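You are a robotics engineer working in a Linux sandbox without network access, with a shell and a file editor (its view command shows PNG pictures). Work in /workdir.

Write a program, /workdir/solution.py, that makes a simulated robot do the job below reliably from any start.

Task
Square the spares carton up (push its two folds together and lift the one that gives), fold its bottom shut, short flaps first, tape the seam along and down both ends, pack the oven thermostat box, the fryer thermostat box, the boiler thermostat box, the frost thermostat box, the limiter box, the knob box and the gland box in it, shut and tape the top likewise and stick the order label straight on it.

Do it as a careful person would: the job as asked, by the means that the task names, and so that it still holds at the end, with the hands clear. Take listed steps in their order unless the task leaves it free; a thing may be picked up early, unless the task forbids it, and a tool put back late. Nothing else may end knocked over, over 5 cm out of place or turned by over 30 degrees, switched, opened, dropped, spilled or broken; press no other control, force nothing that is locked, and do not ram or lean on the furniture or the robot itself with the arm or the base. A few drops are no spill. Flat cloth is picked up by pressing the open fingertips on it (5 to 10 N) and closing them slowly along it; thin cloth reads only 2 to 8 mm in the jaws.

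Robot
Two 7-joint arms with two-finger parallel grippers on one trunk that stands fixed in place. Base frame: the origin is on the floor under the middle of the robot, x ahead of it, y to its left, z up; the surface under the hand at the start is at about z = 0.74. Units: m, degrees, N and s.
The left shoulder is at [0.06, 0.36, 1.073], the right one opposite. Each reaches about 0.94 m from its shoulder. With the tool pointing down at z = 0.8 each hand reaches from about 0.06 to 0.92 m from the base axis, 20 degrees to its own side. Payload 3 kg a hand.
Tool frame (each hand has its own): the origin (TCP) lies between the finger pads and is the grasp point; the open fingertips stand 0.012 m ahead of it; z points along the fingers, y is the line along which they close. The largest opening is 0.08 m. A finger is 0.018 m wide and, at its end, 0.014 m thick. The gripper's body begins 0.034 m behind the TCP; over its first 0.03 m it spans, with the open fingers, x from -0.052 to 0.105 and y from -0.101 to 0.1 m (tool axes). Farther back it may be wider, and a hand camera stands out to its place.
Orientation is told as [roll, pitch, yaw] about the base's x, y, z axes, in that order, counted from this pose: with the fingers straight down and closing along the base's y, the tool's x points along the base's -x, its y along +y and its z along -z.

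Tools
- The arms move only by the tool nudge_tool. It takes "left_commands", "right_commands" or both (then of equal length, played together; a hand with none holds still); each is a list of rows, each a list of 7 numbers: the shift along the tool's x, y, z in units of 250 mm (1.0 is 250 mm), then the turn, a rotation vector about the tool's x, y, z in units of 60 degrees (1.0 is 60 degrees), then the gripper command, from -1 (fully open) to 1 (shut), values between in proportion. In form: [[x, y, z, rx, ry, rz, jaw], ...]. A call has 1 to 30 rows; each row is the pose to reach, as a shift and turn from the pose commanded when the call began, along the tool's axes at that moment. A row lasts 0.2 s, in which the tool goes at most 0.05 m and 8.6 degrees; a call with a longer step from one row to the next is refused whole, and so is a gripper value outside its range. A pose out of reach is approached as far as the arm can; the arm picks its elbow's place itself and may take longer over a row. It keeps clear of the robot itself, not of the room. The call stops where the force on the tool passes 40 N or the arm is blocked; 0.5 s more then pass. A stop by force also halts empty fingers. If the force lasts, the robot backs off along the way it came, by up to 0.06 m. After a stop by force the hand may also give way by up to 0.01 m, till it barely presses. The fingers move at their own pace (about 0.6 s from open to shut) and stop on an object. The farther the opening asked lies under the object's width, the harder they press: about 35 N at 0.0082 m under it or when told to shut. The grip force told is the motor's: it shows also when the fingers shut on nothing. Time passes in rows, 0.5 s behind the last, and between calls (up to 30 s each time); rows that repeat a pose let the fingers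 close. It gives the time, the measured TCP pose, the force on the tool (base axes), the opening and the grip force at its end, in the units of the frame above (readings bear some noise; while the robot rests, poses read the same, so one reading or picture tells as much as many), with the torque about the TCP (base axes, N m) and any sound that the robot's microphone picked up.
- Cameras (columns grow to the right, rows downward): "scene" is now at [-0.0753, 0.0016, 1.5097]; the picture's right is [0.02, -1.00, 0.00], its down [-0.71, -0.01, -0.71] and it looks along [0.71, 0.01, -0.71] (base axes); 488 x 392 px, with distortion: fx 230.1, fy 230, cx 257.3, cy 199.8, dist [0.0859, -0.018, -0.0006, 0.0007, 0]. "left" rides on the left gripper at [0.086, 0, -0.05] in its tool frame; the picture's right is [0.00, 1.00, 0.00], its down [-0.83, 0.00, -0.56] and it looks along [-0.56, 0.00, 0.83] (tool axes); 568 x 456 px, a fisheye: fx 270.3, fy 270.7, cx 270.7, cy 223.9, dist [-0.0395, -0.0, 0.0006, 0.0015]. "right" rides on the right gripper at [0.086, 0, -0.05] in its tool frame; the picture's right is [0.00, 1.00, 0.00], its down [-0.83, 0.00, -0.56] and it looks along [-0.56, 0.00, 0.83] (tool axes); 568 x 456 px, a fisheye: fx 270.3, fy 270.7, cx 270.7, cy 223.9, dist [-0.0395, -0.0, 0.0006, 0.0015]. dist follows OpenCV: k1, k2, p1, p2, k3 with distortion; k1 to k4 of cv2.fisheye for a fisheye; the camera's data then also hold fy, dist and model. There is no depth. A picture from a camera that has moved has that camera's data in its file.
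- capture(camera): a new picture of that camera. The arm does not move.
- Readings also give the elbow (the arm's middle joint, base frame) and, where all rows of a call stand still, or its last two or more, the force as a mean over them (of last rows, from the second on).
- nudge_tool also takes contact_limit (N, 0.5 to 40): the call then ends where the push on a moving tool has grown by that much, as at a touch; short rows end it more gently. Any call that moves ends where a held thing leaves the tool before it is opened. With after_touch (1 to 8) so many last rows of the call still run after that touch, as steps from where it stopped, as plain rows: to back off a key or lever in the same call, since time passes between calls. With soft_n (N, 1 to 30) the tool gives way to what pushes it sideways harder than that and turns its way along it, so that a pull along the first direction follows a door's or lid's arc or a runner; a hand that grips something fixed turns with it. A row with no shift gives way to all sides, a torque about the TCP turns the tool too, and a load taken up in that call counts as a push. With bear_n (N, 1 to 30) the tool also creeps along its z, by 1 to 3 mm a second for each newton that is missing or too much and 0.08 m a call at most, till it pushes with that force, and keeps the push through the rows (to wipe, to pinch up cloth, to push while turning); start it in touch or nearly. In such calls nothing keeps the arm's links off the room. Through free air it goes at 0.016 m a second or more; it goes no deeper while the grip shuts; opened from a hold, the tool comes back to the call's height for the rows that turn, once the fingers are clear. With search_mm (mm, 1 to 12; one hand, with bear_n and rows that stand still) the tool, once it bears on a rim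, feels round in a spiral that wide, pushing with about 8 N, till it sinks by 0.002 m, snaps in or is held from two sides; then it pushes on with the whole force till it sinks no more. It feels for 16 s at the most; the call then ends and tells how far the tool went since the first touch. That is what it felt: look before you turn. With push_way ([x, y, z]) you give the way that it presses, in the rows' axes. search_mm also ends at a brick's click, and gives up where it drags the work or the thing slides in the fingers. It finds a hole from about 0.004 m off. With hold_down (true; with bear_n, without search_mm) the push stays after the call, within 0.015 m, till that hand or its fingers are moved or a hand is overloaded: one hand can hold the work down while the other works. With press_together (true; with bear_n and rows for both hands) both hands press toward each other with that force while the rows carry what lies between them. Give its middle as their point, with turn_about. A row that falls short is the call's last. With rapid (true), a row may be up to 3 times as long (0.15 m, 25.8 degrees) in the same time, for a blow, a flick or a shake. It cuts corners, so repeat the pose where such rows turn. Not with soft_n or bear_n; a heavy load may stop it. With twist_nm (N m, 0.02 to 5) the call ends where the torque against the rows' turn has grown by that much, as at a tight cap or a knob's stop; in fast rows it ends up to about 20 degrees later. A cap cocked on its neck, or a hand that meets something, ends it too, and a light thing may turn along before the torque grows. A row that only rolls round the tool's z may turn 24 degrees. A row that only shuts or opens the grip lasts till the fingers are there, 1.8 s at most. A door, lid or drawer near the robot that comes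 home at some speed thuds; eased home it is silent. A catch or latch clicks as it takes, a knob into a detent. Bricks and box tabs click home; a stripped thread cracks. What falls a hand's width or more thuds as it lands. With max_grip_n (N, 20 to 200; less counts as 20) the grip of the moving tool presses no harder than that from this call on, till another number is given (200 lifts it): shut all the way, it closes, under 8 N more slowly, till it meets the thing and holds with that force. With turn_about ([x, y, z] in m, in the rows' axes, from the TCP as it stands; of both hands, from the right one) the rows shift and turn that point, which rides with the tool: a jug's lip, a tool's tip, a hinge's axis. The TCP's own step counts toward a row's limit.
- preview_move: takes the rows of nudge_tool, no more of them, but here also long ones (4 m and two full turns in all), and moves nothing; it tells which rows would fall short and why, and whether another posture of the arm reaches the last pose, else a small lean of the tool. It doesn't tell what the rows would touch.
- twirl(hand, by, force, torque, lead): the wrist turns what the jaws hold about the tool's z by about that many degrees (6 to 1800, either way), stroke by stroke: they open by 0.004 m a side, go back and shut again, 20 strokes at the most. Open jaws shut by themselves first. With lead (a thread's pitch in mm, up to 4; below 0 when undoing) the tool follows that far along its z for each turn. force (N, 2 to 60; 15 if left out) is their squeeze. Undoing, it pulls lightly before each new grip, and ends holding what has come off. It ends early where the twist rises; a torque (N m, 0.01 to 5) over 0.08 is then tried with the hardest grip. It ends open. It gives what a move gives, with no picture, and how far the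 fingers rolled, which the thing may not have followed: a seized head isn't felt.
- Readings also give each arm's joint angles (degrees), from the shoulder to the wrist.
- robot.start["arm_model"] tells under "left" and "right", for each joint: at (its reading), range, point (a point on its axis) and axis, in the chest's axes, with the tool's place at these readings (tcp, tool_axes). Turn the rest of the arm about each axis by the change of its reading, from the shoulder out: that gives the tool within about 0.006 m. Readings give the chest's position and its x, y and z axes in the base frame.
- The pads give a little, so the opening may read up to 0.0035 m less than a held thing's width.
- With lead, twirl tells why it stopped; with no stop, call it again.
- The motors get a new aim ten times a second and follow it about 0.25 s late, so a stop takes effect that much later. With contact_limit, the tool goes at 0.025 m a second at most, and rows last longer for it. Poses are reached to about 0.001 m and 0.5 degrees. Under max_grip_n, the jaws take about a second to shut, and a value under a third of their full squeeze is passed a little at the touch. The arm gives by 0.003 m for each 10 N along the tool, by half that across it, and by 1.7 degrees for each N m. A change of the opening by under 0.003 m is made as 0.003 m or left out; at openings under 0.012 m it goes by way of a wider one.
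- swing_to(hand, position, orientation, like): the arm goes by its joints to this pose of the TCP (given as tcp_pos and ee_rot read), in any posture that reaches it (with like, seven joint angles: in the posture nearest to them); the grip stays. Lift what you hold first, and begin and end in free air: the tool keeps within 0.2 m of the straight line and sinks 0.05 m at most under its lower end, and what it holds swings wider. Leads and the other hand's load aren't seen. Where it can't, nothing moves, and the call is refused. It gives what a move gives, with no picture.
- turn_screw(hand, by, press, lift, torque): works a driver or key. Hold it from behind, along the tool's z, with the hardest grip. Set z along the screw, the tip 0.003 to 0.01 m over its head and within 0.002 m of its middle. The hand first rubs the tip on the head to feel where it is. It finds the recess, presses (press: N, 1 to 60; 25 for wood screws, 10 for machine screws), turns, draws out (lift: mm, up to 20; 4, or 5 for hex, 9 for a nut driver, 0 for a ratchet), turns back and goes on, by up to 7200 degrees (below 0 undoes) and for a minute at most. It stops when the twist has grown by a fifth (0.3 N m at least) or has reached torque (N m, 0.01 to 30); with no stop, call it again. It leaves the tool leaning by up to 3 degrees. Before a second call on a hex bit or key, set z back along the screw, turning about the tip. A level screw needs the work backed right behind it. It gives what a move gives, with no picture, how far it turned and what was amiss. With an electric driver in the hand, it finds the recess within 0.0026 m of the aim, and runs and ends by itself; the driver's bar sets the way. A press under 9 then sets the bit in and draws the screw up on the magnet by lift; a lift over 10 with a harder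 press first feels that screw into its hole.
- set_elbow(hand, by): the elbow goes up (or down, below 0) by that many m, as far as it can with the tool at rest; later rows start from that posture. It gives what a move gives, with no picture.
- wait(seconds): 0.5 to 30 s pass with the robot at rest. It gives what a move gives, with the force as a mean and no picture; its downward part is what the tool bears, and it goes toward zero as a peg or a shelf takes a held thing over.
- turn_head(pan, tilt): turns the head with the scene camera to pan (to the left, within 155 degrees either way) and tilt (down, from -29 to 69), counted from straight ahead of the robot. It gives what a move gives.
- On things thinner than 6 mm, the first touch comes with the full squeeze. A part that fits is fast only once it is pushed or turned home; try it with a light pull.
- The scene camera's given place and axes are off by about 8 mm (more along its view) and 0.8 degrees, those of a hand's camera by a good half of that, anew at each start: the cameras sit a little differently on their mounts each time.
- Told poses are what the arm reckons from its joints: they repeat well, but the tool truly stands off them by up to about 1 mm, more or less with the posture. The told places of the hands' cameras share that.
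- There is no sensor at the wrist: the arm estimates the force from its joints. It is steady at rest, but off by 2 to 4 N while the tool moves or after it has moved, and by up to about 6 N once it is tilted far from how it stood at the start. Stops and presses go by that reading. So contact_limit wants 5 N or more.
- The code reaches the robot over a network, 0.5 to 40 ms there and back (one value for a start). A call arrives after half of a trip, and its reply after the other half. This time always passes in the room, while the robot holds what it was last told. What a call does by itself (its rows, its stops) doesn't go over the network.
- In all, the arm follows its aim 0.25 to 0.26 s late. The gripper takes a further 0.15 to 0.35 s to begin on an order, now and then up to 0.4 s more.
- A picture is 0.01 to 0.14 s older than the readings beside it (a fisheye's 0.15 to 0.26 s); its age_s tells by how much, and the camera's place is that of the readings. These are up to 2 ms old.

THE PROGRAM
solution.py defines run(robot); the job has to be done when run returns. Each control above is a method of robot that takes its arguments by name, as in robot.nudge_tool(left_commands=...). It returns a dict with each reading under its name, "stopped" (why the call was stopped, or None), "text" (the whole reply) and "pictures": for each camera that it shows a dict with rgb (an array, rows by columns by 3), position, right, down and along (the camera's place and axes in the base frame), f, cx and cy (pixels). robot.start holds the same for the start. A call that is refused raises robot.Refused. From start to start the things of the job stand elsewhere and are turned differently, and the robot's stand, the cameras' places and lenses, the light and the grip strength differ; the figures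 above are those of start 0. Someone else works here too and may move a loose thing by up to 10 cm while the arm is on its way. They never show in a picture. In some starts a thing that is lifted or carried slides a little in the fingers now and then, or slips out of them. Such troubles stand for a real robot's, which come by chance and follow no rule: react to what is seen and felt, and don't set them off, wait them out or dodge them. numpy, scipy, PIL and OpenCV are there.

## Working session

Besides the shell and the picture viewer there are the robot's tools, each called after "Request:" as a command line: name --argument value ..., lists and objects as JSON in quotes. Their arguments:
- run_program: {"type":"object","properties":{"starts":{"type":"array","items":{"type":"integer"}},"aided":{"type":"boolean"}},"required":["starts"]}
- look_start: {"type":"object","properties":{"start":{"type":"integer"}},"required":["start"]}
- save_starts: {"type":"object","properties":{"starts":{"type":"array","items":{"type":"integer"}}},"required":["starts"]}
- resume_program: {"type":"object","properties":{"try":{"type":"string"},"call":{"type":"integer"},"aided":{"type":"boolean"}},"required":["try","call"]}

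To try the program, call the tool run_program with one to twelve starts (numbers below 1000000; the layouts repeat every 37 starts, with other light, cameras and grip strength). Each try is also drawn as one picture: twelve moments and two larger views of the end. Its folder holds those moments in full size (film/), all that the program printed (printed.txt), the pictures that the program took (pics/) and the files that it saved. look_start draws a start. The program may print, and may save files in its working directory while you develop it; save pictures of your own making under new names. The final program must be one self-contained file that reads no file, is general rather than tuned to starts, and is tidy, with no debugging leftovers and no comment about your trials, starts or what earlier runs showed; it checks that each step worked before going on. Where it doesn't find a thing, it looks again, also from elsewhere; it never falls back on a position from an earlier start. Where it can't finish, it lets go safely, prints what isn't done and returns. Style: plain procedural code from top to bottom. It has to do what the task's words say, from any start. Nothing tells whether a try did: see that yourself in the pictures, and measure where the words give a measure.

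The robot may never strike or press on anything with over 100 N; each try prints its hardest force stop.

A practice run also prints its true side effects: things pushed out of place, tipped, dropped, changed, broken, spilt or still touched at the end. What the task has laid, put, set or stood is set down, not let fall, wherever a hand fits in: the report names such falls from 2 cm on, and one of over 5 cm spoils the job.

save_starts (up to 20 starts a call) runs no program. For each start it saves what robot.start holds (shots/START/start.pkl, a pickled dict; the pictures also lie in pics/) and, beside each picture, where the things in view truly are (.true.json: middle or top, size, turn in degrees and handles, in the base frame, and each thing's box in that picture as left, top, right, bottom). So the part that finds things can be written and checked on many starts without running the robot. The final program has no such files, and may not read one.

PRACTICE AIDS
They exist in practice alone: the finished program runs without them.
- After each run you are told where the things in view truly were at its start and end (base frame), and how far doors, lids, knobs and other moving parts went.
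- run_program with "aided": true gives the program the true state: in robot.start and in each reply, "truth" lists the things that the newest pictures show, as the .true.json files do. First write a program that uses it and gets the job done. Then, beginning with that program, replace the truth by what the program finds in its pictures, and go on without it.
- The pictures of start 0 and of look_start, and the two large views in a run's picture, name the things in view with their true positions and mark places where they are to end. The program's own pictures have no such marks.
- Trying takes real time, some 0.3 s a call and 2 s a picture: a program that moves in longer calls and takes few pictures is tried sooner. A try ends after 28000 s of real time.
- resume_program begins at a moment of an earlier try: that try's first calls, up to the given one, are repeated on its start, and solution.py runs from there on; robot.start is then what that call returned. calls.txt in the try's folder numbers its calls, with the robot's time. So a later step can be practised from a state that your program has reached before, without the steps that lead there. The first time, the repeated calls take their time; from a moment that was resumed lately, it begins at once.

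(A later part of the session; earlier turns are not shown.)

Request:
run_program --starts '[464,465,466,467,468,469,470,471,472,473,474,475]'

```text
start 464: the program ran to its end; ended at 1052 s after 529 calls; force stops 0; side effects: none; picture: runs/150_start464/film.png
truly, at the start (base frame, m): spares carton middle [0.635, 0.02, 0.742], turned -90.0 degrees; oven thermostat box middle [0.509, 0.202, 0.76], turned 80.0 degrees; spares carton inside top [0.59, 0.02, 0.828], turned -90.0 degrees; fryer thermostat box middle [0.637, 0.203, 0.76], turned 145.0 degrees; boiler thermostat box middle [0.689, 0.318, 0.76], turned 10.0 degrees; frost thermostat box middle [0.524, 0.366, 0.76], turned -38.0 degrees; limiter box middle [0.83, 0.135, 0.758], turned 101.0 degrees; knob box middle [0.689, 0.405, 0.761], turned -117.0 degrees; gland box middle [0.828, 0.357, 0.755], turned -92.0 degrees; order label middle [0.675, -0.535, 0.815], turned -90.0 degrees; spares carton back bottom flap middle [0.541, -0.15, 0.752], turned to 0.0 degrees (shut 90.0, open 0.0); spares carton back wall middle [0.635, -0.15, 0.752], turned to 178.0 degrees (shut 90.0, open 0.0); spares carton front bottom flap middle [0.541, 0.02, 0.742], turned to 0.0 degrees (shut 90.0, open 0.0); spares carton back top flap middle [0.729, -0.15, 0.752], turned to 0.0 degrees (shut 90.0, open 0.0); spares carton left bottom flap middle [0.545, 0.055, 0.749], turned to 0.0 degrees (shut 90.0, open 0.0); spares carton left wall middle [0.635, 0.055, 0.749], turned to 2.0 degrees (shut 90.0, open 0.0)
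truly, at the end (base frame, m): spares carton middle [0.635, 0.078, 0.792], turned 0.0 degrees; order label middle [0.631, -0.046, 0.845], turned -90.0 degrees; label feeder middle [0.701, -0.535, 0.777], turned -90.0 degrees; red tape gun middle [0.653, -0.365, 0.769], turned 0.0 degrees
truly, parts that move: spares carton back bottom flap turns from 90 (shut) to 0 (open) degrees: 0 at the start, 0 to 90.3 on the way, 90 at the end; spares carton back wall turns from 90 (shut) to 0 (open) degrees: 178 at the start, 45 to 178 on the way, 90.1 at the end; spares carton front bottom flap turns from 90 (shut) to 0 (open) degrees: 0 at the start, 0 to 90.3 on the way, 90.1 at the end; spares carton back top flap turns from 90 (shut) to 0 (open) degrees: 0 at the start, -24.8 to 90.3 on the way, 90.1 at the end; spares carton left bottom flap turns from 90 (shut) to 0 (open) degrees: 0 at the start, 0 to 99.3 on the way, 89.8 at the end; spares carton left wall turns from 90 (shut) to 0 (open) degrees: 2 at the start, 2 to 135 on the way, 89.9 at the end; spares carton left top flap turns from 90 (shut) to 0 (open) degrees: 0 at the start, 0 to 99.6 on the way, 89.9 at the end; spares carton front top flap turns from 90 (shut) to 0 (open) degrees: 0 at the start, -25 to 90.3 on the way, 90.1 at the end
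The label lies 0.2 degrees off the seam.
The carton is packed, taped and labelled.

start 465: the program ran to its end; ended at 1042 s after 527 calls; force stops 0; side effects: none; picture: runs/150_start465/film.png
truly, at the start (base frame, m): spares carton middle [0.612, 0.074, 0.742], turned -66.0 degrees; oven thermostat box middle [0.581, 0.502, 0.76], turned 161.0 degrees; spares carton inside top [0.571, 0.056, 0.828], turned -66.0 degrees; fryer thermostat box middle [0.691, 0.321, 0.76], turned -162.0 degrees; boiler thermostat box middle [0.914, 0.342, 0.76], turned -83.0 degrees; frost thermostat box middle [0.689, 0.47, 0.76], turned -54.0 degrees; limiter box middle [0.561, 0.381, 0.758], turned -102.0 degrees; knob box middle [0.793, 0.3, 0.761], turned -109.0 degrees; gland box middle [0.832, 0.47, 0.755], turned 73.0 degrees; order label middle [0.663, -0.456, 0.815], turned -88.0 degrees; spares carton back bottom flap middle [0.597, -0.119, 0.752], turned to 0.0 degrees (shut 90.0, open 0.0); spares carton back wall middle [0.682, -0.081, 0.752], turned to 178.0 degrees (shut 90.0, open 0.0); spares carton back top flap middle [0.768, -0.042, 0.752], turned to 0.0 degrees (shut 90.0, open 0.0); red tape gun middle [0.685, -0.29, 0.769], turned -6.0 degrees; spares carton front bottom flap middle [0.527, 0.035, 0.742], turned to 0.0 degrees (shut 90.0, open 0.0); spares carton left bottom flap middle [0.516, 0.069, 0.749], turned to 0.0 degrees (shut 90.0, open 0.0)
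truly, at the end (base frame, m): spares carton middle [0.722, 0.003, 0.792], turned -90.0 degrees; oven thermostat box middle [0.678, 0.065, 0.767], turned -90.0 degrees; fryer thermostat box middle [0.593, 0.06, 0.767], turned 90.0 degrees; boiler thermostat box middle [0.675, -0.012, 0.766], turned 91.0 degrees; frost thermostat box middle [0.595, -0.013, 0.766], turned -89.0 degrees; limiter box middle [0.641, 0.184, 0.758], turned -103.0 degrees; knob box middle [0.793, 0.3, 0.761], turned -109.0 degrees; gland box middle [0.832, 0.47, 0.755], turned 73.0 degrees; order label middle [0.663, -0.456, 0.815], turned -88.0 degrees; spares carton right top flap middle [0.636, -0.12, 0.882], turned to -0.4 degrees (shut 90.0, open 0.0); red tape gun middle [0.687, -0.309, 0.769], turned -16.0 degrees; label feeder middle [0.689, -0.455, 0.777], turned -88.0 degrees; spares carton left top flap middle [0.634, 0.124, 0.882], turned to 0.0 degrees (shut 90.0, open 0.0); spares carton right wall middle [0.636, -0.119, 0.792], turned to 89.9 degrees (shut 90.0, open 0.0); spares carton back top flap middle [0.542, 0.002, 0.886], turned to -8.9 degrees (shut 90.0, open 0.0); spares carton left wall middle [0.634, 0.124, 0.792], turned to 89.9 degrees (shut 90.0, open 0.0)
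truly, parts that move: spares carton back bottom flap turns from 90 (shut) to 0 (open) degrees: 0 at the start, 0 to 90.3 on the way, 90.1 at the end; spares carton back wall turns from 90 (shut) to 0 (open) degrees: 178 at the start, 45 to 178 on the way, 90.1 at the end; spares carton back top flap turns from 90 (shut) to 0 (open) degrees: 0 at the start, -25.4 to 0.6 on the way, -8.9 at the end; spares carton front bottom flap turns from 90 (shut) to 0 (open) degrees: 0 at the start, 0 to 90.3 on the way, 90.1 at the end; spares carton left bottom flap turns from 90 (shut) to 0 (open) degrees: 0 at the start, 0 to 99.3 on the way, 89.9 at the end; spares carton left wall turns from 90 (shut) to 0 (open) degrees: 2 at the start, 2 to 135 on the way, 89.9 at the end; spares carton left top flap turns from 90 (shut) to 0 (open) degrees: 0 at the start, 0 to 0 on the way, 0 at the end; spares carton front top flap turns from 90 (shut) to 0 (open) degrees: 0 at the start, -24.4 to 0.9 on the way, -8.4 at the end
The limiter box: stopped in row 14 (left hand): the held thing left the tool; the commanded pose is now the measured one
The limiter box: the limiter box is not where it was
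The limiter box: the limiter box is not where it was
The limiter box: the limiter box is not where it was
The limiter box: the limiter box is not where it was
The limiter box: the limiter box is not where it was
The limiter box: the limiter box is not where it was
The limiter box: the limiter box is not where it was
pack_boxes: the limiter box could not be picked up
The limiter box: the limiter box is not where it was
The limiter box: the limiter box is not where it was
The limiter box: the limiter box is not where it was
The limiter box: the limiter box is not where it was
The limiter box: the limiter box is not where it was
The limiter box: the limiter box is not where it was
The limiter box: the limiter box is not where it was
The limiter box: the limiter box is not where it was
pack_boxes: the limiter box could not be picked up
The limiter box: the limiter box is not where it was
The limiter box: the limiter box is not where it was
The limiter box: the limiter box is not where it was
The limiter box: the limiter box is not where it was
The limiter box: the limiter box is not where it was
The limiter box: the limiter box is not where it was
The limiter box: the limiter box is not where it was
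The limiter box: the limiter box is not where it was
pack_boxes: the limiter box could not be picked up
Not done: pack the boxes; fold the top shut; tape the top; stick the label on.

start 466: the program ran to its end; ended at 1067 s after 542 calls; force stops 0; side effects: none; picture: runs/150_start466/film.png
truly, at the start (base frame, m): spares carton middle [0.664, 0.206, 0.742], turned -72.0 degrees; oven thermostat box middle [0.656, 0.481, 0.76], turned -87.0 degrees; spares carton inside top [0.621, 0.192, 0.828], turned -72.0 degrees; fryer thermostat box middle [0.631, 0.381, 0.76], turned -88.0 degrees; boiler thermostat box middle [0.757, 0.423, 0.76], turned 158.0 degrees; frost thermostat box middle [0.864, 0.316, 0.76], turned 89.0 degrees; limiter box middle [0.513, 0.392, 0.758], turned 165.0 degrees; knob box middle [0.549, 0.496, 0.761], turned 5.0 degrees; gland box middle [0.737, 0.575, 0.755], turned 82.0 degrees; order label middle [0.706, -0.469, 0.815], turned -80.0 degrees; spares carton back bottom flap middle [0.627, 0.016, 0.752], turned to 0.0 degrees (shut 90.0, open 0.0); spares carton back wall middle [0.716, 0.044, 0.752], turned to 178.0 degrees (shut 90.0, open 0.0); spares carton front bottom flap middle [0.574, 0.177, 0.742], turned to 0.0 degrees (shut 90.0, open 0.0); red tape gun middle [0.714, -0.25, 0.769], turned 22.0 degrees; spares carton back top flap middle [0.805, 0.073, 0.752], turned to 0.0 degrees (shut 90.0, open 0.0); spares carton left bottom flap middle [0.567, 0.212, 0.749], turned to 0.0 degrees (shut 90.0, open 0.0)
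truly, at the end (base frame, m): spares carton middle [0.634, 0.118, 0.792], turned 0.0 degrees; order label middle [0.63, -0.007, 0.845], turned -89.0 degrees
truly, parts that move: spares carton back bottom flap turns from 90 (shut) to 0 (open) degrees: 0 at the start, 0 to 90.3 on the way, 90 at the end; spares carton back wall turns from 90 (shut) to 0 (open) degrees: 178 at the start, 45 to 178 on the way, 90.1 at the end; spares carton front bottom flap turns from 90 (shut) to 0 (open) degrees: 0 at the start, 0 to 90.3 on the way, 90 at the end; spares carton back top flap turns from 90 (shut) to 0 (open) degrees: 0 at the start, -24.8 to 90.3 on the way, 90.1 at the end; spares carton left bottom flap turns from 90 (shut) to 0 (open) degrees: 0 at the start, 0 to 99.5 on the way, 89.8 at the end; spares carton left wall turns from 90 (shut) to 0 (open) degrees: 2 at the start, 2 to 135 on the way, 89.9 at the end; spares carton left top flap turns from 90 (shut) to 0 (open) degrees: 0 at the start, 0 to 99.4 on the way, 89.9 at the end; spares carton front top flap turns from 90 (shut) to 0 (open) degrees: 0 at the start, -24.7 to 90.3 on the way, 90.1 at the end
The frost thermostat box: stopped in row 4 (left hand): the held thing left the tool; the commanded pose is now the measured one
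The gland box: stopped in row 14 (left hand): the held thing left the tool; the commanded pose is now the measured one
The label lies 0.8 degrees off the seam.
The carton is packed, taped and labelled.

start 467: the program ran to its end; ended at 1121 s after 570 calls; force stops 0; side effects: none; picture: runs/150_start467/film.png
truly, at the start (base frame, m): spares carton middle [0.687, 0.019, 0.742], turned -75.0 degrees; oven thermostat box middle [0.759, 0.332, 0.76], turned 111.0 degrees; spares carton inside top [0.644, 0.007, 0.828], turned -75.0 degrees; fryer thermostat box middle [0.507, 0.296, 0.76], turned 84.0 degrees; boiler thermostat box middle [0.656, 0.25, 0.76], turned 114.0 degrees; frost thermostat box middle [0.503, 0.166, 0.76], turned -30.0 degrees; limiter box middle [0.606, 0.361, 0.758], turned -174.0 degrees; knob box middle [0.868, 0.228, 0.761], turned 149.0 degrees; gland box middle [0.773, 0.458, 0.755], turned 115.0 degrees; order label middle [0.683, -0.53, 0.815], turned -127.0 degrees; spares carton back bottom flap middle [0.64, -0.17, 0.752], turned to 0.0 degrees (shut 90.0, open 0.0); spares carton back wall middle [0.73, -0.146, 0.752], turned to 178.0 degrees (shut 90.0, open 0.0); red tape gun middle [0.65, -0.357, 0.769], turned 0.0 degrees; spares carton front bottom flap middle [0.596, -0.005, 0.742], turned to 0.0 degrees (shut 90.0, open 0.0); spares carton back top flap middle [0.821, -0.122, 0.752], turned to 0.0 degrees (shut 90.0, open 0.0); spares carton left bottom flap middle [0.591, 0.03, 0.749], turned to 0.0 degrees (shut 90.0, open 0.0)
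truly, at the end (base frame, m): spares carton middle [0.636, 0.078, 0.792], turned 0.0 degrees; order label middle [0.634, -0.046, 0.845], turned -89.0 degrees; red tape gun middle [0.649, -0.359, 0.769], turned 0.0 degrees; label feeder middle [0.703, -0.545, 0.777], turned -127.0 degrees
truly, parts that move: spares carton back bottom flap turns from 90 (shut) to 0 (open) degrees: 0 at the start, 0 to 90.3 on the way, 90 at the end; spares carton back wall turns from 90 (shut) to 0 (open) degrees: 178 at the start, 45 to 178 on the way, 90.1 at the end; spares carton front bottom flap turns from 90 (shut) to 0 (open) degrees: 0 at the start, 0 to 90.3 on the way, 90.1 at the end; spares carton back top flap turns from 90 (shut) to 0 (open) degrees: 0 at the start, -23.8 to 90.3 on the way, 90.1 at the end; spares carton left bottom flap turns from 90 (shut) to 0 (open) degrees: 0 at the start, 0 to 99 on the way, 89.9 at the end; spares carton left wall turns from 90 (shut) to 0 (open) degrees: 2 at the start, 2 to 135 on the way, 89.9 at the end; spares carton left top flap turns from 90 (shut) to 0 (open) degrees: 0 at the start, 0 to 99.3 on the way, 89.9 at the end; spares carton front top flap turns from 90 (shut) to 0 (open) degrees: 0 at the start, -24.7 to 90.3 on the way, 90.1 at the end
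The oven thermostat box: stopped in row 4 (left hand): the held thing left the tool; the commanded pose is now the measured one
The frost thermostat box: stopped in row 4 (left hand): the force on the tool changed by as much as was asked; the commanded pose now lies on the row's line, as far along as the tool got
The label lies 0.8 degrees off the seam.
The carton is packed, taped and labelled.

start 468: the program ran to its end; ended at 1174 s after 588 calls; force stops 0; side effects: none; picture: runs/150_start468/film.png
truly, at the start (base frame, m): oven thermostat box middle [0.585, 0.365, 0.76], turned -88.0 degrees; spares carton inside top [0.64, 0.17, 0.828], turned -90.0 degrees; fryer thermostat box middle [0.682, 0.349, 0.76], turned -61.0 degrees; boiler thermostat box middle [0.779, 0.338, 0.76], turned 90.0 degrees; frost thermostat box middle [0.594, 0.491, 0.76], turned -13.0 degrees; limiter box middle [0.807, 0.532, 0.758], turned -142.0 degrees; knob box middle [0.889, 0.196, 0.761], turned -29.0 degrees; gland box middle [0.897, 0.112, 0.755], turned 140.0 degrees; order label middle [0.725, -0.385, 0.815], turned -90.0 degrees; spares carton back bottom flap middle [0.591, 0.0, 0.752], turned to 0.0 degrees (shut 90.0, open 0.0); spares carton right bottom flap middle [0.595, -0.035, 0.745], turned to -0.0 degrees (shut 90.0, open 0.0); spares carton back wall middle [0.685, 0.0, 0.752], turned to 178.0 degrees (shut 90.0, open 0.0); spares carton front bottom flap middle [0.591, 0.17, 0.742], turned to 0.0 degrees (shut 90.0, open 0.0); red tape gun middle [0.704, -0.225, 0.769], turned 0.0 degrees; spares carton left bottom flap middle [0.595, 0.205, 0.749], turned to 0.0 degrees (shut 90.0, open 0.0); spares carton back top flap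 middle [0.779, 0.0, 0.752], turned to 0.0 degrees (shut 90.0, open 0.0)
truly, at the end (base frame, m): spares carton middle [0.635, 0.157, 0.792], turned 0.0 degrees; order label middle [0.632, 0.034, 0.845], turned -90.0 degrees
truly, parts that move: spares carton back bottom flap turns from 90 (shut) to 0 (open) degrees: 0 at the start, 0 to 90.3 on the way, 90 at the end; spares carton right bottom flap turns from 90 (shut) to 0 (open) degrees: -0 at the start, -0 to 99.2 on the way, 89.7 at the end; spares carton back wall turns from 90 (shut) to 0 (open) degrees: 178 at the start, 45 to 178 on the way, 90.1 at the end; spares carton front bottom flap turns from 90 (shut) to 0 (open) degrees: 0 at the start, 0 to 90.3 on the way, 90 at the end; spares carton left bottom flap turns from 90 (shut) to 0 (open) degrees: 0 at the start, 0 to 99.5 on the way, 89.9 at the end; spares carton back top flap turns from 90 (shut) to 0 (open) degrees: 0 at the start, -24.6 to 90.3 on the way, 90.1 at the end; spares carton left wall turns from 90 (shut) to 0 (open) degrees: 2 at the start, 2 to 135 on the way, 89.9 at the end; spares carton left top flap turns from 90 (shut) to 0 (open) degrees: 0 at the start, 0 to 99.6 on the way, 89.9 at the end
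The gland box: stopped in row 4 (left hand): the held thing left the tool; the commanded pose is now the measured one
The limiter box: stopped in row 14 (left hand): the held thing left the tool; the commanded pose is now the measured one
The limiter box: stopped in row 4 (left hand): the held thing left the tool; the commanded pose is now the measured one
The label lies 0.5 degrees off the seam.
The carton is packed, taped and labelled.

start 469: the program ran to its end; ended at 1076 s after 536 calls; force stops 0; side effects: none; picture: runs/150_start469/film.png
truly, at the start (base frame, m): spares carton middle [0.559, 0.06, 0.742], turned -83.0 degrees; oven thermostat box middle [0.616, 0.392, 0.76], turned 169.0 degrees; spares carton inside top [0.515, 0.054, 0.828], turned -83.0 degrees; fryer thermostat box middle [0.618, 0.241, 0.76], turned -72.0 degrees; boiler thermostat box middle [0.891, 0.353, 0.76], turned -146.0 degrees; frost thermostat box middle [0.503, 0.38, 0.76], turned 121.0 degrees; limiter box middle [0.783, 0.269, 0.758], turned 125.0 degrees; knob box middle [0.876, 0.243, 0.761], turned 84.0 degrees; gland box middle [0.775, 0.365, 0.755], turned 16.0 degrees; order label middle [0.753, -0.543, 0.815], turned -66.0 degrees; spares carton back bottom flap middle [0.488, -0.121, 0.752], turned to 0.0 degrees (shut 90.0, open 0.0); spares carton front bottom flap middle [0.466, 0.048, 0.742], turned to 0.0 degrees (shut 90.0, open 0.0); spares carton back wall middle [0.581, -0.108, 0.752], turned to 178.0 degrees (shut 90.0, open 0.0); spares carton left bottom flap middle [0.465, 0.083, 0.749], turned to 0.0 degrees (shut 90.0, open 0.0); spares carton left wall middle [0.555, 0.095, 0.749], turned to 2.0 degrees (shut 90.0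, open 0.0); spares carton back top flap middle [0.674, -0.096, 0.752], turned to 0.0 degrees (shut 90.0, open 0.0)
truly, at the end (base frame, m): spares carton middle [0.635, 0.078, 0.792], turned 0.0 degrees; order label middle [0.63, -0.053, 0.845], turned -89.0 degrees
truly, parts that move: spares carton back bottom flap turns from 90 (shut) to 0 (open) degrees: 0 at the start, 0 to 90.3 on the way, 90 at the end; spares carton front bottom flap turns from 90 (shut) to 0 (open) degrees: 0 at the start, 0 to 90.3 on the way, 90.1 at the end; spares carton back wall turns from 90 (shut) to 0 (open) degrees: 178 at the start, 45 to 178 on the way, 90.1 at the end; spares carton left bottom flap turns from 90 (shut) to 0 (open) degrees: 0 at the start, 0 to 99.2 on the way, 89.9 at the end; spares carton left wall turns from 90 (shut) to 0 (open) degrees: 2 at the start, 2 to 135 on the way, 89.9 at the end; spares carton back top flap turns from 90 (shut) to 0 (open) degrees: 0 at the start, -24.6 to 90.3 on the way, 90.1 at the end; spares carton left top flap turns from 90 (shut) to 0 (open) degrees: 0 at the start, 0 to 99.3 on the way, 89.9 at the end; spares carton front top flap turns from 90 (shut) to 0 (open) degrees: 0 at the start, -24.3 to 90.3 on the way, 90.1 at the end
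The knob box: the knob box is not in the jaws
The label lies 0.2 degrees off the seam.
The carton is packed, taped and labelled.

start 470: the program ran to its end; ended at 1058 s after 522 calls; force stops 0; side effects: none; picture: runs/150_start470/film.png
truly, at the start (base frame, m): spares carton middle [0.629, 0.005, 0.742], turned -80.0 degrees; oven thermostat box middle [0.565, 0.229, 0.76], turned -55.0 degrees; spares carton inside top [0.585, -0.002, 0.828], turned -80.0 degrees; fryer thermostat box middle [0.832, 0.061, 0.76], turned 147.0 degrees; boiler thermostat box middle [0.853, 0.206, 0.76], turned -46.0 degrees; frost thermostat box middle [0.574, 0.402, 0.76], turned 68.0 degrees; limiter box middle [0.675, 0.233, 0.758], turned -30.0 degrees; knob box middle [0.706, 0.436, 0.761], turned -23.0 degrees; gland box middle [0.71, 0.328, 0.755], turned 57.0 degrees; order label middle [0.775, -0.558, 0.815], turned -85.0 degrees; spares carton back wall middle [0.658, -0.162, 0.752], turned to 178.0 degrees (shut 90.0, open 0.0); spares carton back top flap middle [0.75, -0.146, 0.752], turned to 0.0 degrees (shut 90.0, open 0.0); spares carton back bottom flap middle [0.565, -0.178, 0.752], turned to 0.0 degrees (shut 90.0, open 0.0); spares carton left wall middle [0.623, 0.04, 0.749], turned to 2.0 degrees (shut 90.0, open 0.0); spares carton front top flap middle [0.721, 0.022, 0.742], turned to 0.0 degrees (shut 90.0, open 0.0); spares carton front bottom flap middle [0.536, -0.011, 0.742], turned to 0.0 degrees (shut 90.0, open 0.0)
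truly, at the end (base frame, m): spares carton middle [0.633, 0.076, 0.792], turned 0.0 degrees; order label middle [0.632, -0.045, 0.845], turned -90.0 degrees; red tape gun middle [0.656, -0.392, 0.769], turned 3.0 degrees
truly, parts that move: spares carton back wall turns from 90 (shut) to 0 (open) degrees: 178 at the start, 45 to 178 on the way, 90.1 at the end; spares carton back top flap turns from 90 (shut) to 0 (open) degrees: 0 at the start, -24.5 to 90.3 on the way, 90.1 at the end; spares carton back bottom flap turns from 90 (shut) to 0 (open) degrees: 0 at the start, 0 to 90.3 on the way, 90 at the end; spares carton left wall turns from 90 (shut) to 0 (open) degrees: 2 at the start, 2 to 135 on the way, 89.9 at the end; spares carton front top flap turns from 90 (shut) to 0 (open) degrees: 0 at the start, -24.6 to 90.3 on the way, 90.1 at the end; spares carton front bottom flap turns from 90 (shut) to 0 (open) degrees: 0 at the start, 0 to 90.3 on the way, 90 at the end; spares carton left bottom flap turns from 90 (shut) to 0 (open) degrees: 0 at the start, 0 to 99.4 on the way, 89.8 at the end; spares carton left top flap turns from 90 (shut) to 0 (open) degrees: 0 at the start, 0 to 99.6 on the way, 89.9 at the end
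The label lies 0.0 degrees off the seam.
The carton is packed, taped and labelled.

start 471: the program ran to its end; ended at 1000 s after 507 calls; force stops 0; side effects: none; picture: runs/150_start471/film.png
truly, at the start (base frame, m): spares carton middle [0.652, 0.045, 0.742], turned -88.0 degrees; oven thermostat box middle [0.528, 0.219, 0.76], turned -133.0 degrees; spares carton inside top [0.607, 0.043, 0.828], turned -88.0 degrees; fryer thermostat box middle [0.617, 0.406, 0.76], turned 111.0 degrees; boiler thermostat box middle [0.763, 0.25, 0.76], turned -146.0 degrees; frost thermostat box middle [0.516, 0.363, 0.76], turned 178.0 degrees; limiter box middle [0.633, 0.246, 0.758], turned 60.0 degrees; knob box middle [0.85, 0.401, 0.761], turned 31.0 degrees; gland box middle [0.723, 0.354, 0.755], turned -3.0 degrees; order label middle [0.754, -0.518, 0.815], turned -89.0 degrees; spares carton back bottom flap middle [0.566, -0.129, 0.752], turned to 0.0 degrees (shut 90.0, open 0.0); spares carton back wall middle [0.659, -0.125, 0.752], turned to 178.0 degrees (shut 90.0, open 0.0); spares carton back top flap middle [0.753, -0.121, 0.752], turned to 0.0 degrees (shut 90.0, open 0.0); red tape gun middle [0.668, -0.348, 0.769], turned 6.0 degrees; spares carton front bottom flap middle [0.558, 0.041, 0.742], turned to 0.0 degrees (shut 90.0, open 0.0); spares carton left bottom flap middle [0.561, 0.076, 0.749], turned to 0.0 degrees (shut 90.0, open 0.0)
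truly, at the end (base frame, m): spares carton middle [0.636, 0.077, 0.792], turned 0.0 degrees; order label middle [0.632, -0.045, 0.845], turned -90.0 degrees; red tape gun middle [0.666, -0.355, 0.769], turned 6.0 degrees
truly, parts that move: spares carton back bottom flap turns from 90 (shut) to 0 (open) degrees: 0 at the start, 0 to 90.3 on the way, 90 at the end; spares carton back wall turns from 90 (shut) to 0 (open) degrees: 178 at the start, 45 to 178 on the way, 90.2 at the end; spares carton back top flap turns from 90 (shut) to 0 (open) degrees: 0 at the start, -24.2 to 90.3 on the way, 90.1 at the end; spares carton front bottom flap turns from 90 (shut) to 0 (open) degrees: 0 at the start, 0 to 90.3 on the way, 90 at the end; spares carton left bottom flap turns from 90 (shut) to 0 (open) degrees: 0 at the start, 0 to 99.5 on the way, 89.8 at the end; spares carton left wall turns from 90 (shut) to 0 (open) degrees: 2 at the start, 2 to 135 on the way, 89.8 at the end; spares carton left top flap turns from 90 (shut) to 0 (open) degrees: 0 at the start, 0 to 99.5 on the way, 89.8 at the end; spares carton front top flap turns from 90 (shut) to 0 (open) degrees: 0 at the start, -24.3 to 90.3 on the way, 90.1 at the end
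The label lies 0.5 degrees off the seam.
The carton is packed, taped and labelled.

start 472: the program ran to its end; ended at 1056 s after 527 calls; force stops 0; side effects: none; picture: runs/150_start472/film.png
truly, at the start (base frame, m): spares carton middle [0.65, 0.031, 0.742], turned -98.0 degrees; oven thermostat box middle [0.541, 0.395, 0.76], turned 134.0 degrees; spares carton inside top [0.606, 0.037, 0.828], turned -98.0 degrees; fryer thermostat box middle [0.571, 0.22, 0.76], turned -34.0 degrees; boiler thermostat box middle [0.734, 0.401, 0.76], turned -22.0 degrees; frost thermostat box middle [0.737, 0.233, 0.76], turned 106.0 degrees; limiter box middle [0.63, 0.344, 0.758], turned -12.0 degrees; knob box middle [0.727, 0.305, 0.761], turned -90.0 degrees; gland box middle [0.856, 0.065, 0.755], turned 20.0 degrees; order label middle [0.675, -0.535, 0.815], turned -90.0 degrees; spares carton back wall middle [0.625, -0.137, 0.752], turned to 178.0 degrees (shut 90.0, open 0.0); spares carton back top flap middle [0.718, -0.151, 0.752], turned to 0.0 degrees (shut 90.0, open 0.0); spares carton back bottom flap middle [0.532, -0.124, 0.752], turned to 0.0 degrees (shut 90.0, open 0.0); spares carton left bottom flap middle [0.566, 0.079, 0.749], turned to 0.0 degrees (shut 90.0, open 0.0); spares carton left wall middle [0.655, 0.065, 0.749], turned to 2.0 degrees (shut 90.0, open 0.0); spares carton front top flap middle [0.743, 0.017, 0.742], turned to 0.0 degrees (shut 90.0, open 0.0)
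truly, at the end (base frame, m): spares carton middle [0.636, 0.077, 0.792], turned 0.0 degrees; order label middle [0.632, -0.046, 0.845], turned -90.0 degrees; label feeder middle [0.701, -0.535, 0.777], turned -90.0 degrees; red tape gun middle [0.655, -0.364, 0.769], turned 0.0 degrees
truly, parts that move: spares carton back wall turns from 90 (shut) to 0 (open) degrees: 178 at the start, 45 to 178 on the way, 90.1 at the end; spares carton back top flap turns from 90 (shut) to 0 (open) degrees: 0 at the start, -24.6 to 90.3 on the way, 90.1 at the end; spares carton back bottom flap turns from 90 (shut) to 0 (open) degrees: 0 at the start, 0 to 90.3 on the way, 90 at the end; spares carton left bottom flap turns from 90 (shut) to 0 (open) degrees: 0 at the start, 0 to 99.2 on the way, 89.9 at the end; spares carton left wall turns from 90 (shut) to 0 (open) degrees: 2 at the start, 2 to 135 on the way, 89.9 at the end; spares carton front top flap turns from 90 (shut) to 0 (open) degrees: 0 at the start, -24.1 to 90.3 on the way, 90.1 at the end; spares carton front bottom flap turns from 90 (shut) to 0 (open) degrees: 0 at the start, 0 to 90.3 on the way, 90 at the end; spares carton left top flap turns from 90 (shut) to 0 (open) degrees: 0 at the start, 0 to 99.3 on the way, 89.9 at the end
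The label lies 0.3 degrees off the seam.
The carton is packed, taped and labelled.

start 473: the program ran to its end; ended at 1159 s after 592 calls; force stops 0; side effects: none; picture: runs/150_start473/film.png
truly, at the start (base frame, m): spares carton middle [0.602, -0.016, 0.742], turned -94.0 degrees; oven thermostat box middle [0.655, 0.285, 0.76], turned 40.0 degrees; spares carton inside top [0.557, -0.014, 0.828], turned -94.0 degrees; fryer thermostat box middle [0.566, 0.405, 0.76], turned 144.0 degrees; boiler thermostat box middle [0.837, 0.078, 0.76], turned -173.0 degrees; frost thermostat box middle [0.859, 0.186, 0.76], turned 178.0 degrees; limiter box middle [0.664, 0.178, 0.758], turned -144.0 degrees; knob box middle [0.718, 0.386, 0.761], turned 164.0 degrees; gland box middle [0.771, 0.287, 0.755], turned 36.0 degrees; order label middle [0.715, -0.56, 0.815], turned -105.0 degrees; spares carton back wall middle [0.591, -0.186, 0.752], turned to 178.0 degrees (shut 90.0, open 0.0); spares carton back top flap middle [0.684, -0.192, 0.752], turned to 0.0 degrees (shut 90.0, open 0.0); spares carton back bottom flap middle [0.497, -0.18, 0.752], turned to 0.0 degrees (shut 90.0, open 0.0); spares carton front top flap middle [0.695, -0.022, 0.742], turned to 0.0 degrees (shut 90.0, open 0.0); spares carton left wall middle [0.604, 0.019, 0.749], turned to 2.0 degrees (shut 90.0, open 0.0); spares carton left top flap middle [0.693, 0.013, 0.749], turned to 0.0 degrees (shut 90.0, open 0.0)
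truly, at the end (base frame, m): spares carton middle [0.637, 0.077, 0.792], turned -1.0 degrees; order label middle [0.633, -0.044, 0.845], turned -90.0 degrees
truly, parts that move: spares carton back wall turns from 90 (shut) to 0 (open) degrees: 178 at the start, 45 to 178 on the way, 90.1 at the end; spares carton back top flap turns from 90 (shut) to 0 (open) degrees: 0 at the start, -25.1 to 90.3 on the way, 90.1 at the end; spares carton back bottom flap turns from 90 (shut) to 0 (open) degrees: 0 at the start, 0 to 90.3 on the way, 90.1 at the end; spares carton front top flap turns from 90 (shut) to 0 (open) degrees: 0 at the start, -25.3 to 90.3 on the way, 90.1 at the end; spares carton left wall turns from 90 (shut) to 0 (open) degrees: 2 at the start, 2 to 135 on the way, 89.9 at the end; spares carton left top flap turns from 90 (shut) to 0 (open) degrees: 0 at the start, 0 to 99.6 on the way, 89.9 at the end; spares carton front bottom flap turns from 90 (shut) to 0 (open) degrees: 0 at the start, 0 to 90.3 on the way, 90 at the end; spares carton left bottom flap turns from 90 (shut) to 0 (open) degrees: 0 at the start, 0 to 99.2 on the way, 89.9 at the end
The frost thermostat box: stopped in row 5 (left hand): the held thing left the tool; the commanded pose is now the measured one
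take_gun: stopped in row 5 (right hand): the held thing left the tool; the commanded pose is now the measured one
The knob box: stopped in row 7 (left hand): the held thing left the tool; the commanded pose is now the measured one
The knob box: stopped in row 10 (left hand): the held thing left the tool; the commanded pose is now the measured one
The label lies 0.8 degrees off the seam.
The carton is packed, taped and labelled.

start 474: the program ran to its end; ended at 1056 s after 530 calls; force stops 0; side effects: none; picture: runs/150_start474/film.png
truly, at the start (base frame, m): spares carton middle [0.567, 0.024, 0.742], turned -75.0 degrees; oven thermostat box middle [0.657, 0.23, 0.76], turned 107.0 degrees; spares carton inside top [0.524, 0.013, 0.828], turned -75.0 degrees; fryer thermostat box middle [0.531, 0.288, 0.76], turned 69.0 degrees; boiler thermostat box middle [0.831, 0.302, 0.76], turned 122.0 degrees; frost thermostat box middle [0.576, 0.433, 0.76], turned 63.0 degrees; limiter box middle [0.639, 0.318, 0.758], turned 95.0 degrees; knob box middle [0.745, 0.369, 0.761], turned -91.0 degrees; gland box middle [0.767, 0.472, 0.755], turned 87.0 degrees; order label middle [0.753, -0.53, 0.815], turned -100.0 degrees; spares carton back bottom flap middle [0.522, -0.164, 0.752], turned to 0.0 degrees (shut 90.0, open 0.0); spares carton back wall middle [0.612, -0.139, 0.752], turned to 178.0 degrees (shut 90.0, open 0.0); spares carton front bottom flap middle [0.477, -0.001, 0.742], turned to 0.0 degrees (shut 90.0, open 0.0); spares carton left bottom flap middle [0.471, 0.034, 0.749], turned to 0.0 degrees (shut 90.0, open 0.0); spares carton left wall middle [0.558, 0.058, 0.749], turned to 2.0 degrees (shut 90.0, open 0.0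); spares carton back top flap middle [0.703, -0.114, 0.752], turned to 0.0 degrees (shut 90.0, open 0.0)
truly, at the end (base frame, m): spares carton middle [0.636, 0.077, 0.792], turned 0.0 degrees; order label middle [0.631, -0.048, 0.845], turned -90.0 degrees; red tape gun middle [0.654, -0.342, 0.769], turned 6.0 degrees
truly, parts that move: spares carton back bottom flap turns from 90 (shut) to 0 (open) degrees: 0 at the start, 0 to 90.3 on the way, 90 at the end; spares carton back wall turns from 90 (shut) to 0 (open) degrees: 178 at the start, 45 to 178 on the way, 90.2 at the end; spares carton front bottom flap turns from 90 (shut) to 0 (open) degrees: 0 at the start, 0 to 90.3 on the way, 90.1 at the end; spares carton left bottom flap turns from 90 (shut) to 0 (open) degrees: 0 at the start, 0 to 99.9 on the way, 89.8 at the end; spares carton left wall turns from 90 (shut) to 0 (open) degrees: 2 at the start, 2 to 135 on the way, 89.8 at the end; spares carton back top flap turns from 90 (shut) to 0 (open) degrees: 0 at the start, -24.7 to 90.3 on the way, 90.1 at the end; spares carton left top flap turns from 90 (shut) to 0 (open) degrees: 0 at the start, 0 to 99.8 on the way, 89.9 at the end; spares carton front top flap turns from 90 (shut) to 0 (open) degrees: 0 at the start, -24.6 to 90.3 on the way, 90.1 at the end
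The label lies 0.7 degrees off the seam.
The carton is packed, taped and labelled.

start 475: the program ran to its end; ended at 985 s after 503 calls; force stops 0; side effects: none; picture: runs/150_start475/film.png
truly, at the start (base frame, m): spares carton middle [0.635, 0.07, 0.742], turned -90.0 degrees; oven thermostat box middle [0.51, 0.226, 0.76], turned -99.0 degrees; spares carton inside top [0.59, 0.07, 0.828], turned -90.0 degrees; fryer thermostat box middle [0.85, 0.345, 0.76], turned -108.0 degrees; boiler thermostat box middle [0.626, 0.266, 0.76], turned -88.0 degrees; frost thermostat box middle [0.569, 0.444, 0.76], turned 175.0 degrees; limiter box middle [0.722, 0.272, 0.758], turned -82.0 degrees; knob box middle [0.729, 0.391, 0.761], turned -168.0 degrees; gland box middle [0.845, 0.244, 0.755], turned 176.0 degrees; order label middle [0.675, -0.485, 0.815], turned -90.0 degrees; spares carton back bottom flap middle [0.541, -0.1, 0.752], turned to 0.0 degrees (shut 90.0, open 0.0); spares carton back wall middle [0.635, -0.1, 0.752], turned to 178.0 degrees (shut 90.0, open 0.0); spares carton back top flap middle [0.729, -0.1, 0.752], turned to 0.0 degrees (shut 90.0, open 0.0); red tape gun middle [0.654, -0.325, 0.769], turned 0.0 degrees; spares carton front bottom flap middle [0.541, 0.07, 0.742], turned to 0.0 degrees (shut 90.0, open 0.0); spares carton left bottom flap middle [0.545, 0.105, 0.749], turned to 0.0 degrees (shut 90.0, open 0.0)
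truly, at the end (base frame, m): spares carton middle [0.634, 0.077, 0.792], turned 0.0 degrees; order label middle [0.631, -0.045, 0.845], turned -89.0 degrees; label feeder middle [0.701, -0.485, 0.777], turned -90.0 degrees
truly, parts that move: spares carton back bottom flap turns from 90 (shut) to 0 (open) degrees: 0 at the start, 0 to 90.3 on the way, 90 at the end; spares carton back wall turns from 90 (shut) to 0 (open) degrees: 178 at the start, 45 to 178 on the way, 90.1 at the end; spares carton back top flap turns from 90 (shut) to 0 (open) degrees: 0 at the start, -24.2 to 90.3 on the way, 90.1 at the end; spares carton front bottom flap turns from 90 (shut) to 0 (open) degrees: 0 at the start, 0 to 90.3 on the way, 90 at the end; spares carton left bottom flap turns from 90 (shut) to 0 (open) degrees: 0 at the start, 0 to 99 on the way, 89.9 at the end; spares carton left wall turns from 90 (shut) to 0 (open) degrees: 2 at the start, 2 to 135 on the way, 89.9 at the end; spares carton left top flap turns from 90 (shut) to 0 (open) degrees: 0 at the start, 0 to 99.1 on the way, 89.9 at the end; spares carton front top flap turns from 90 (shut) to 0 (open) degrees: 0 at the start, -24.9 to 90.3 on the way, 90.1 at the end
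The label lies 0.6 degrees off the seam.
The carton is packed, taped and labelled.
```

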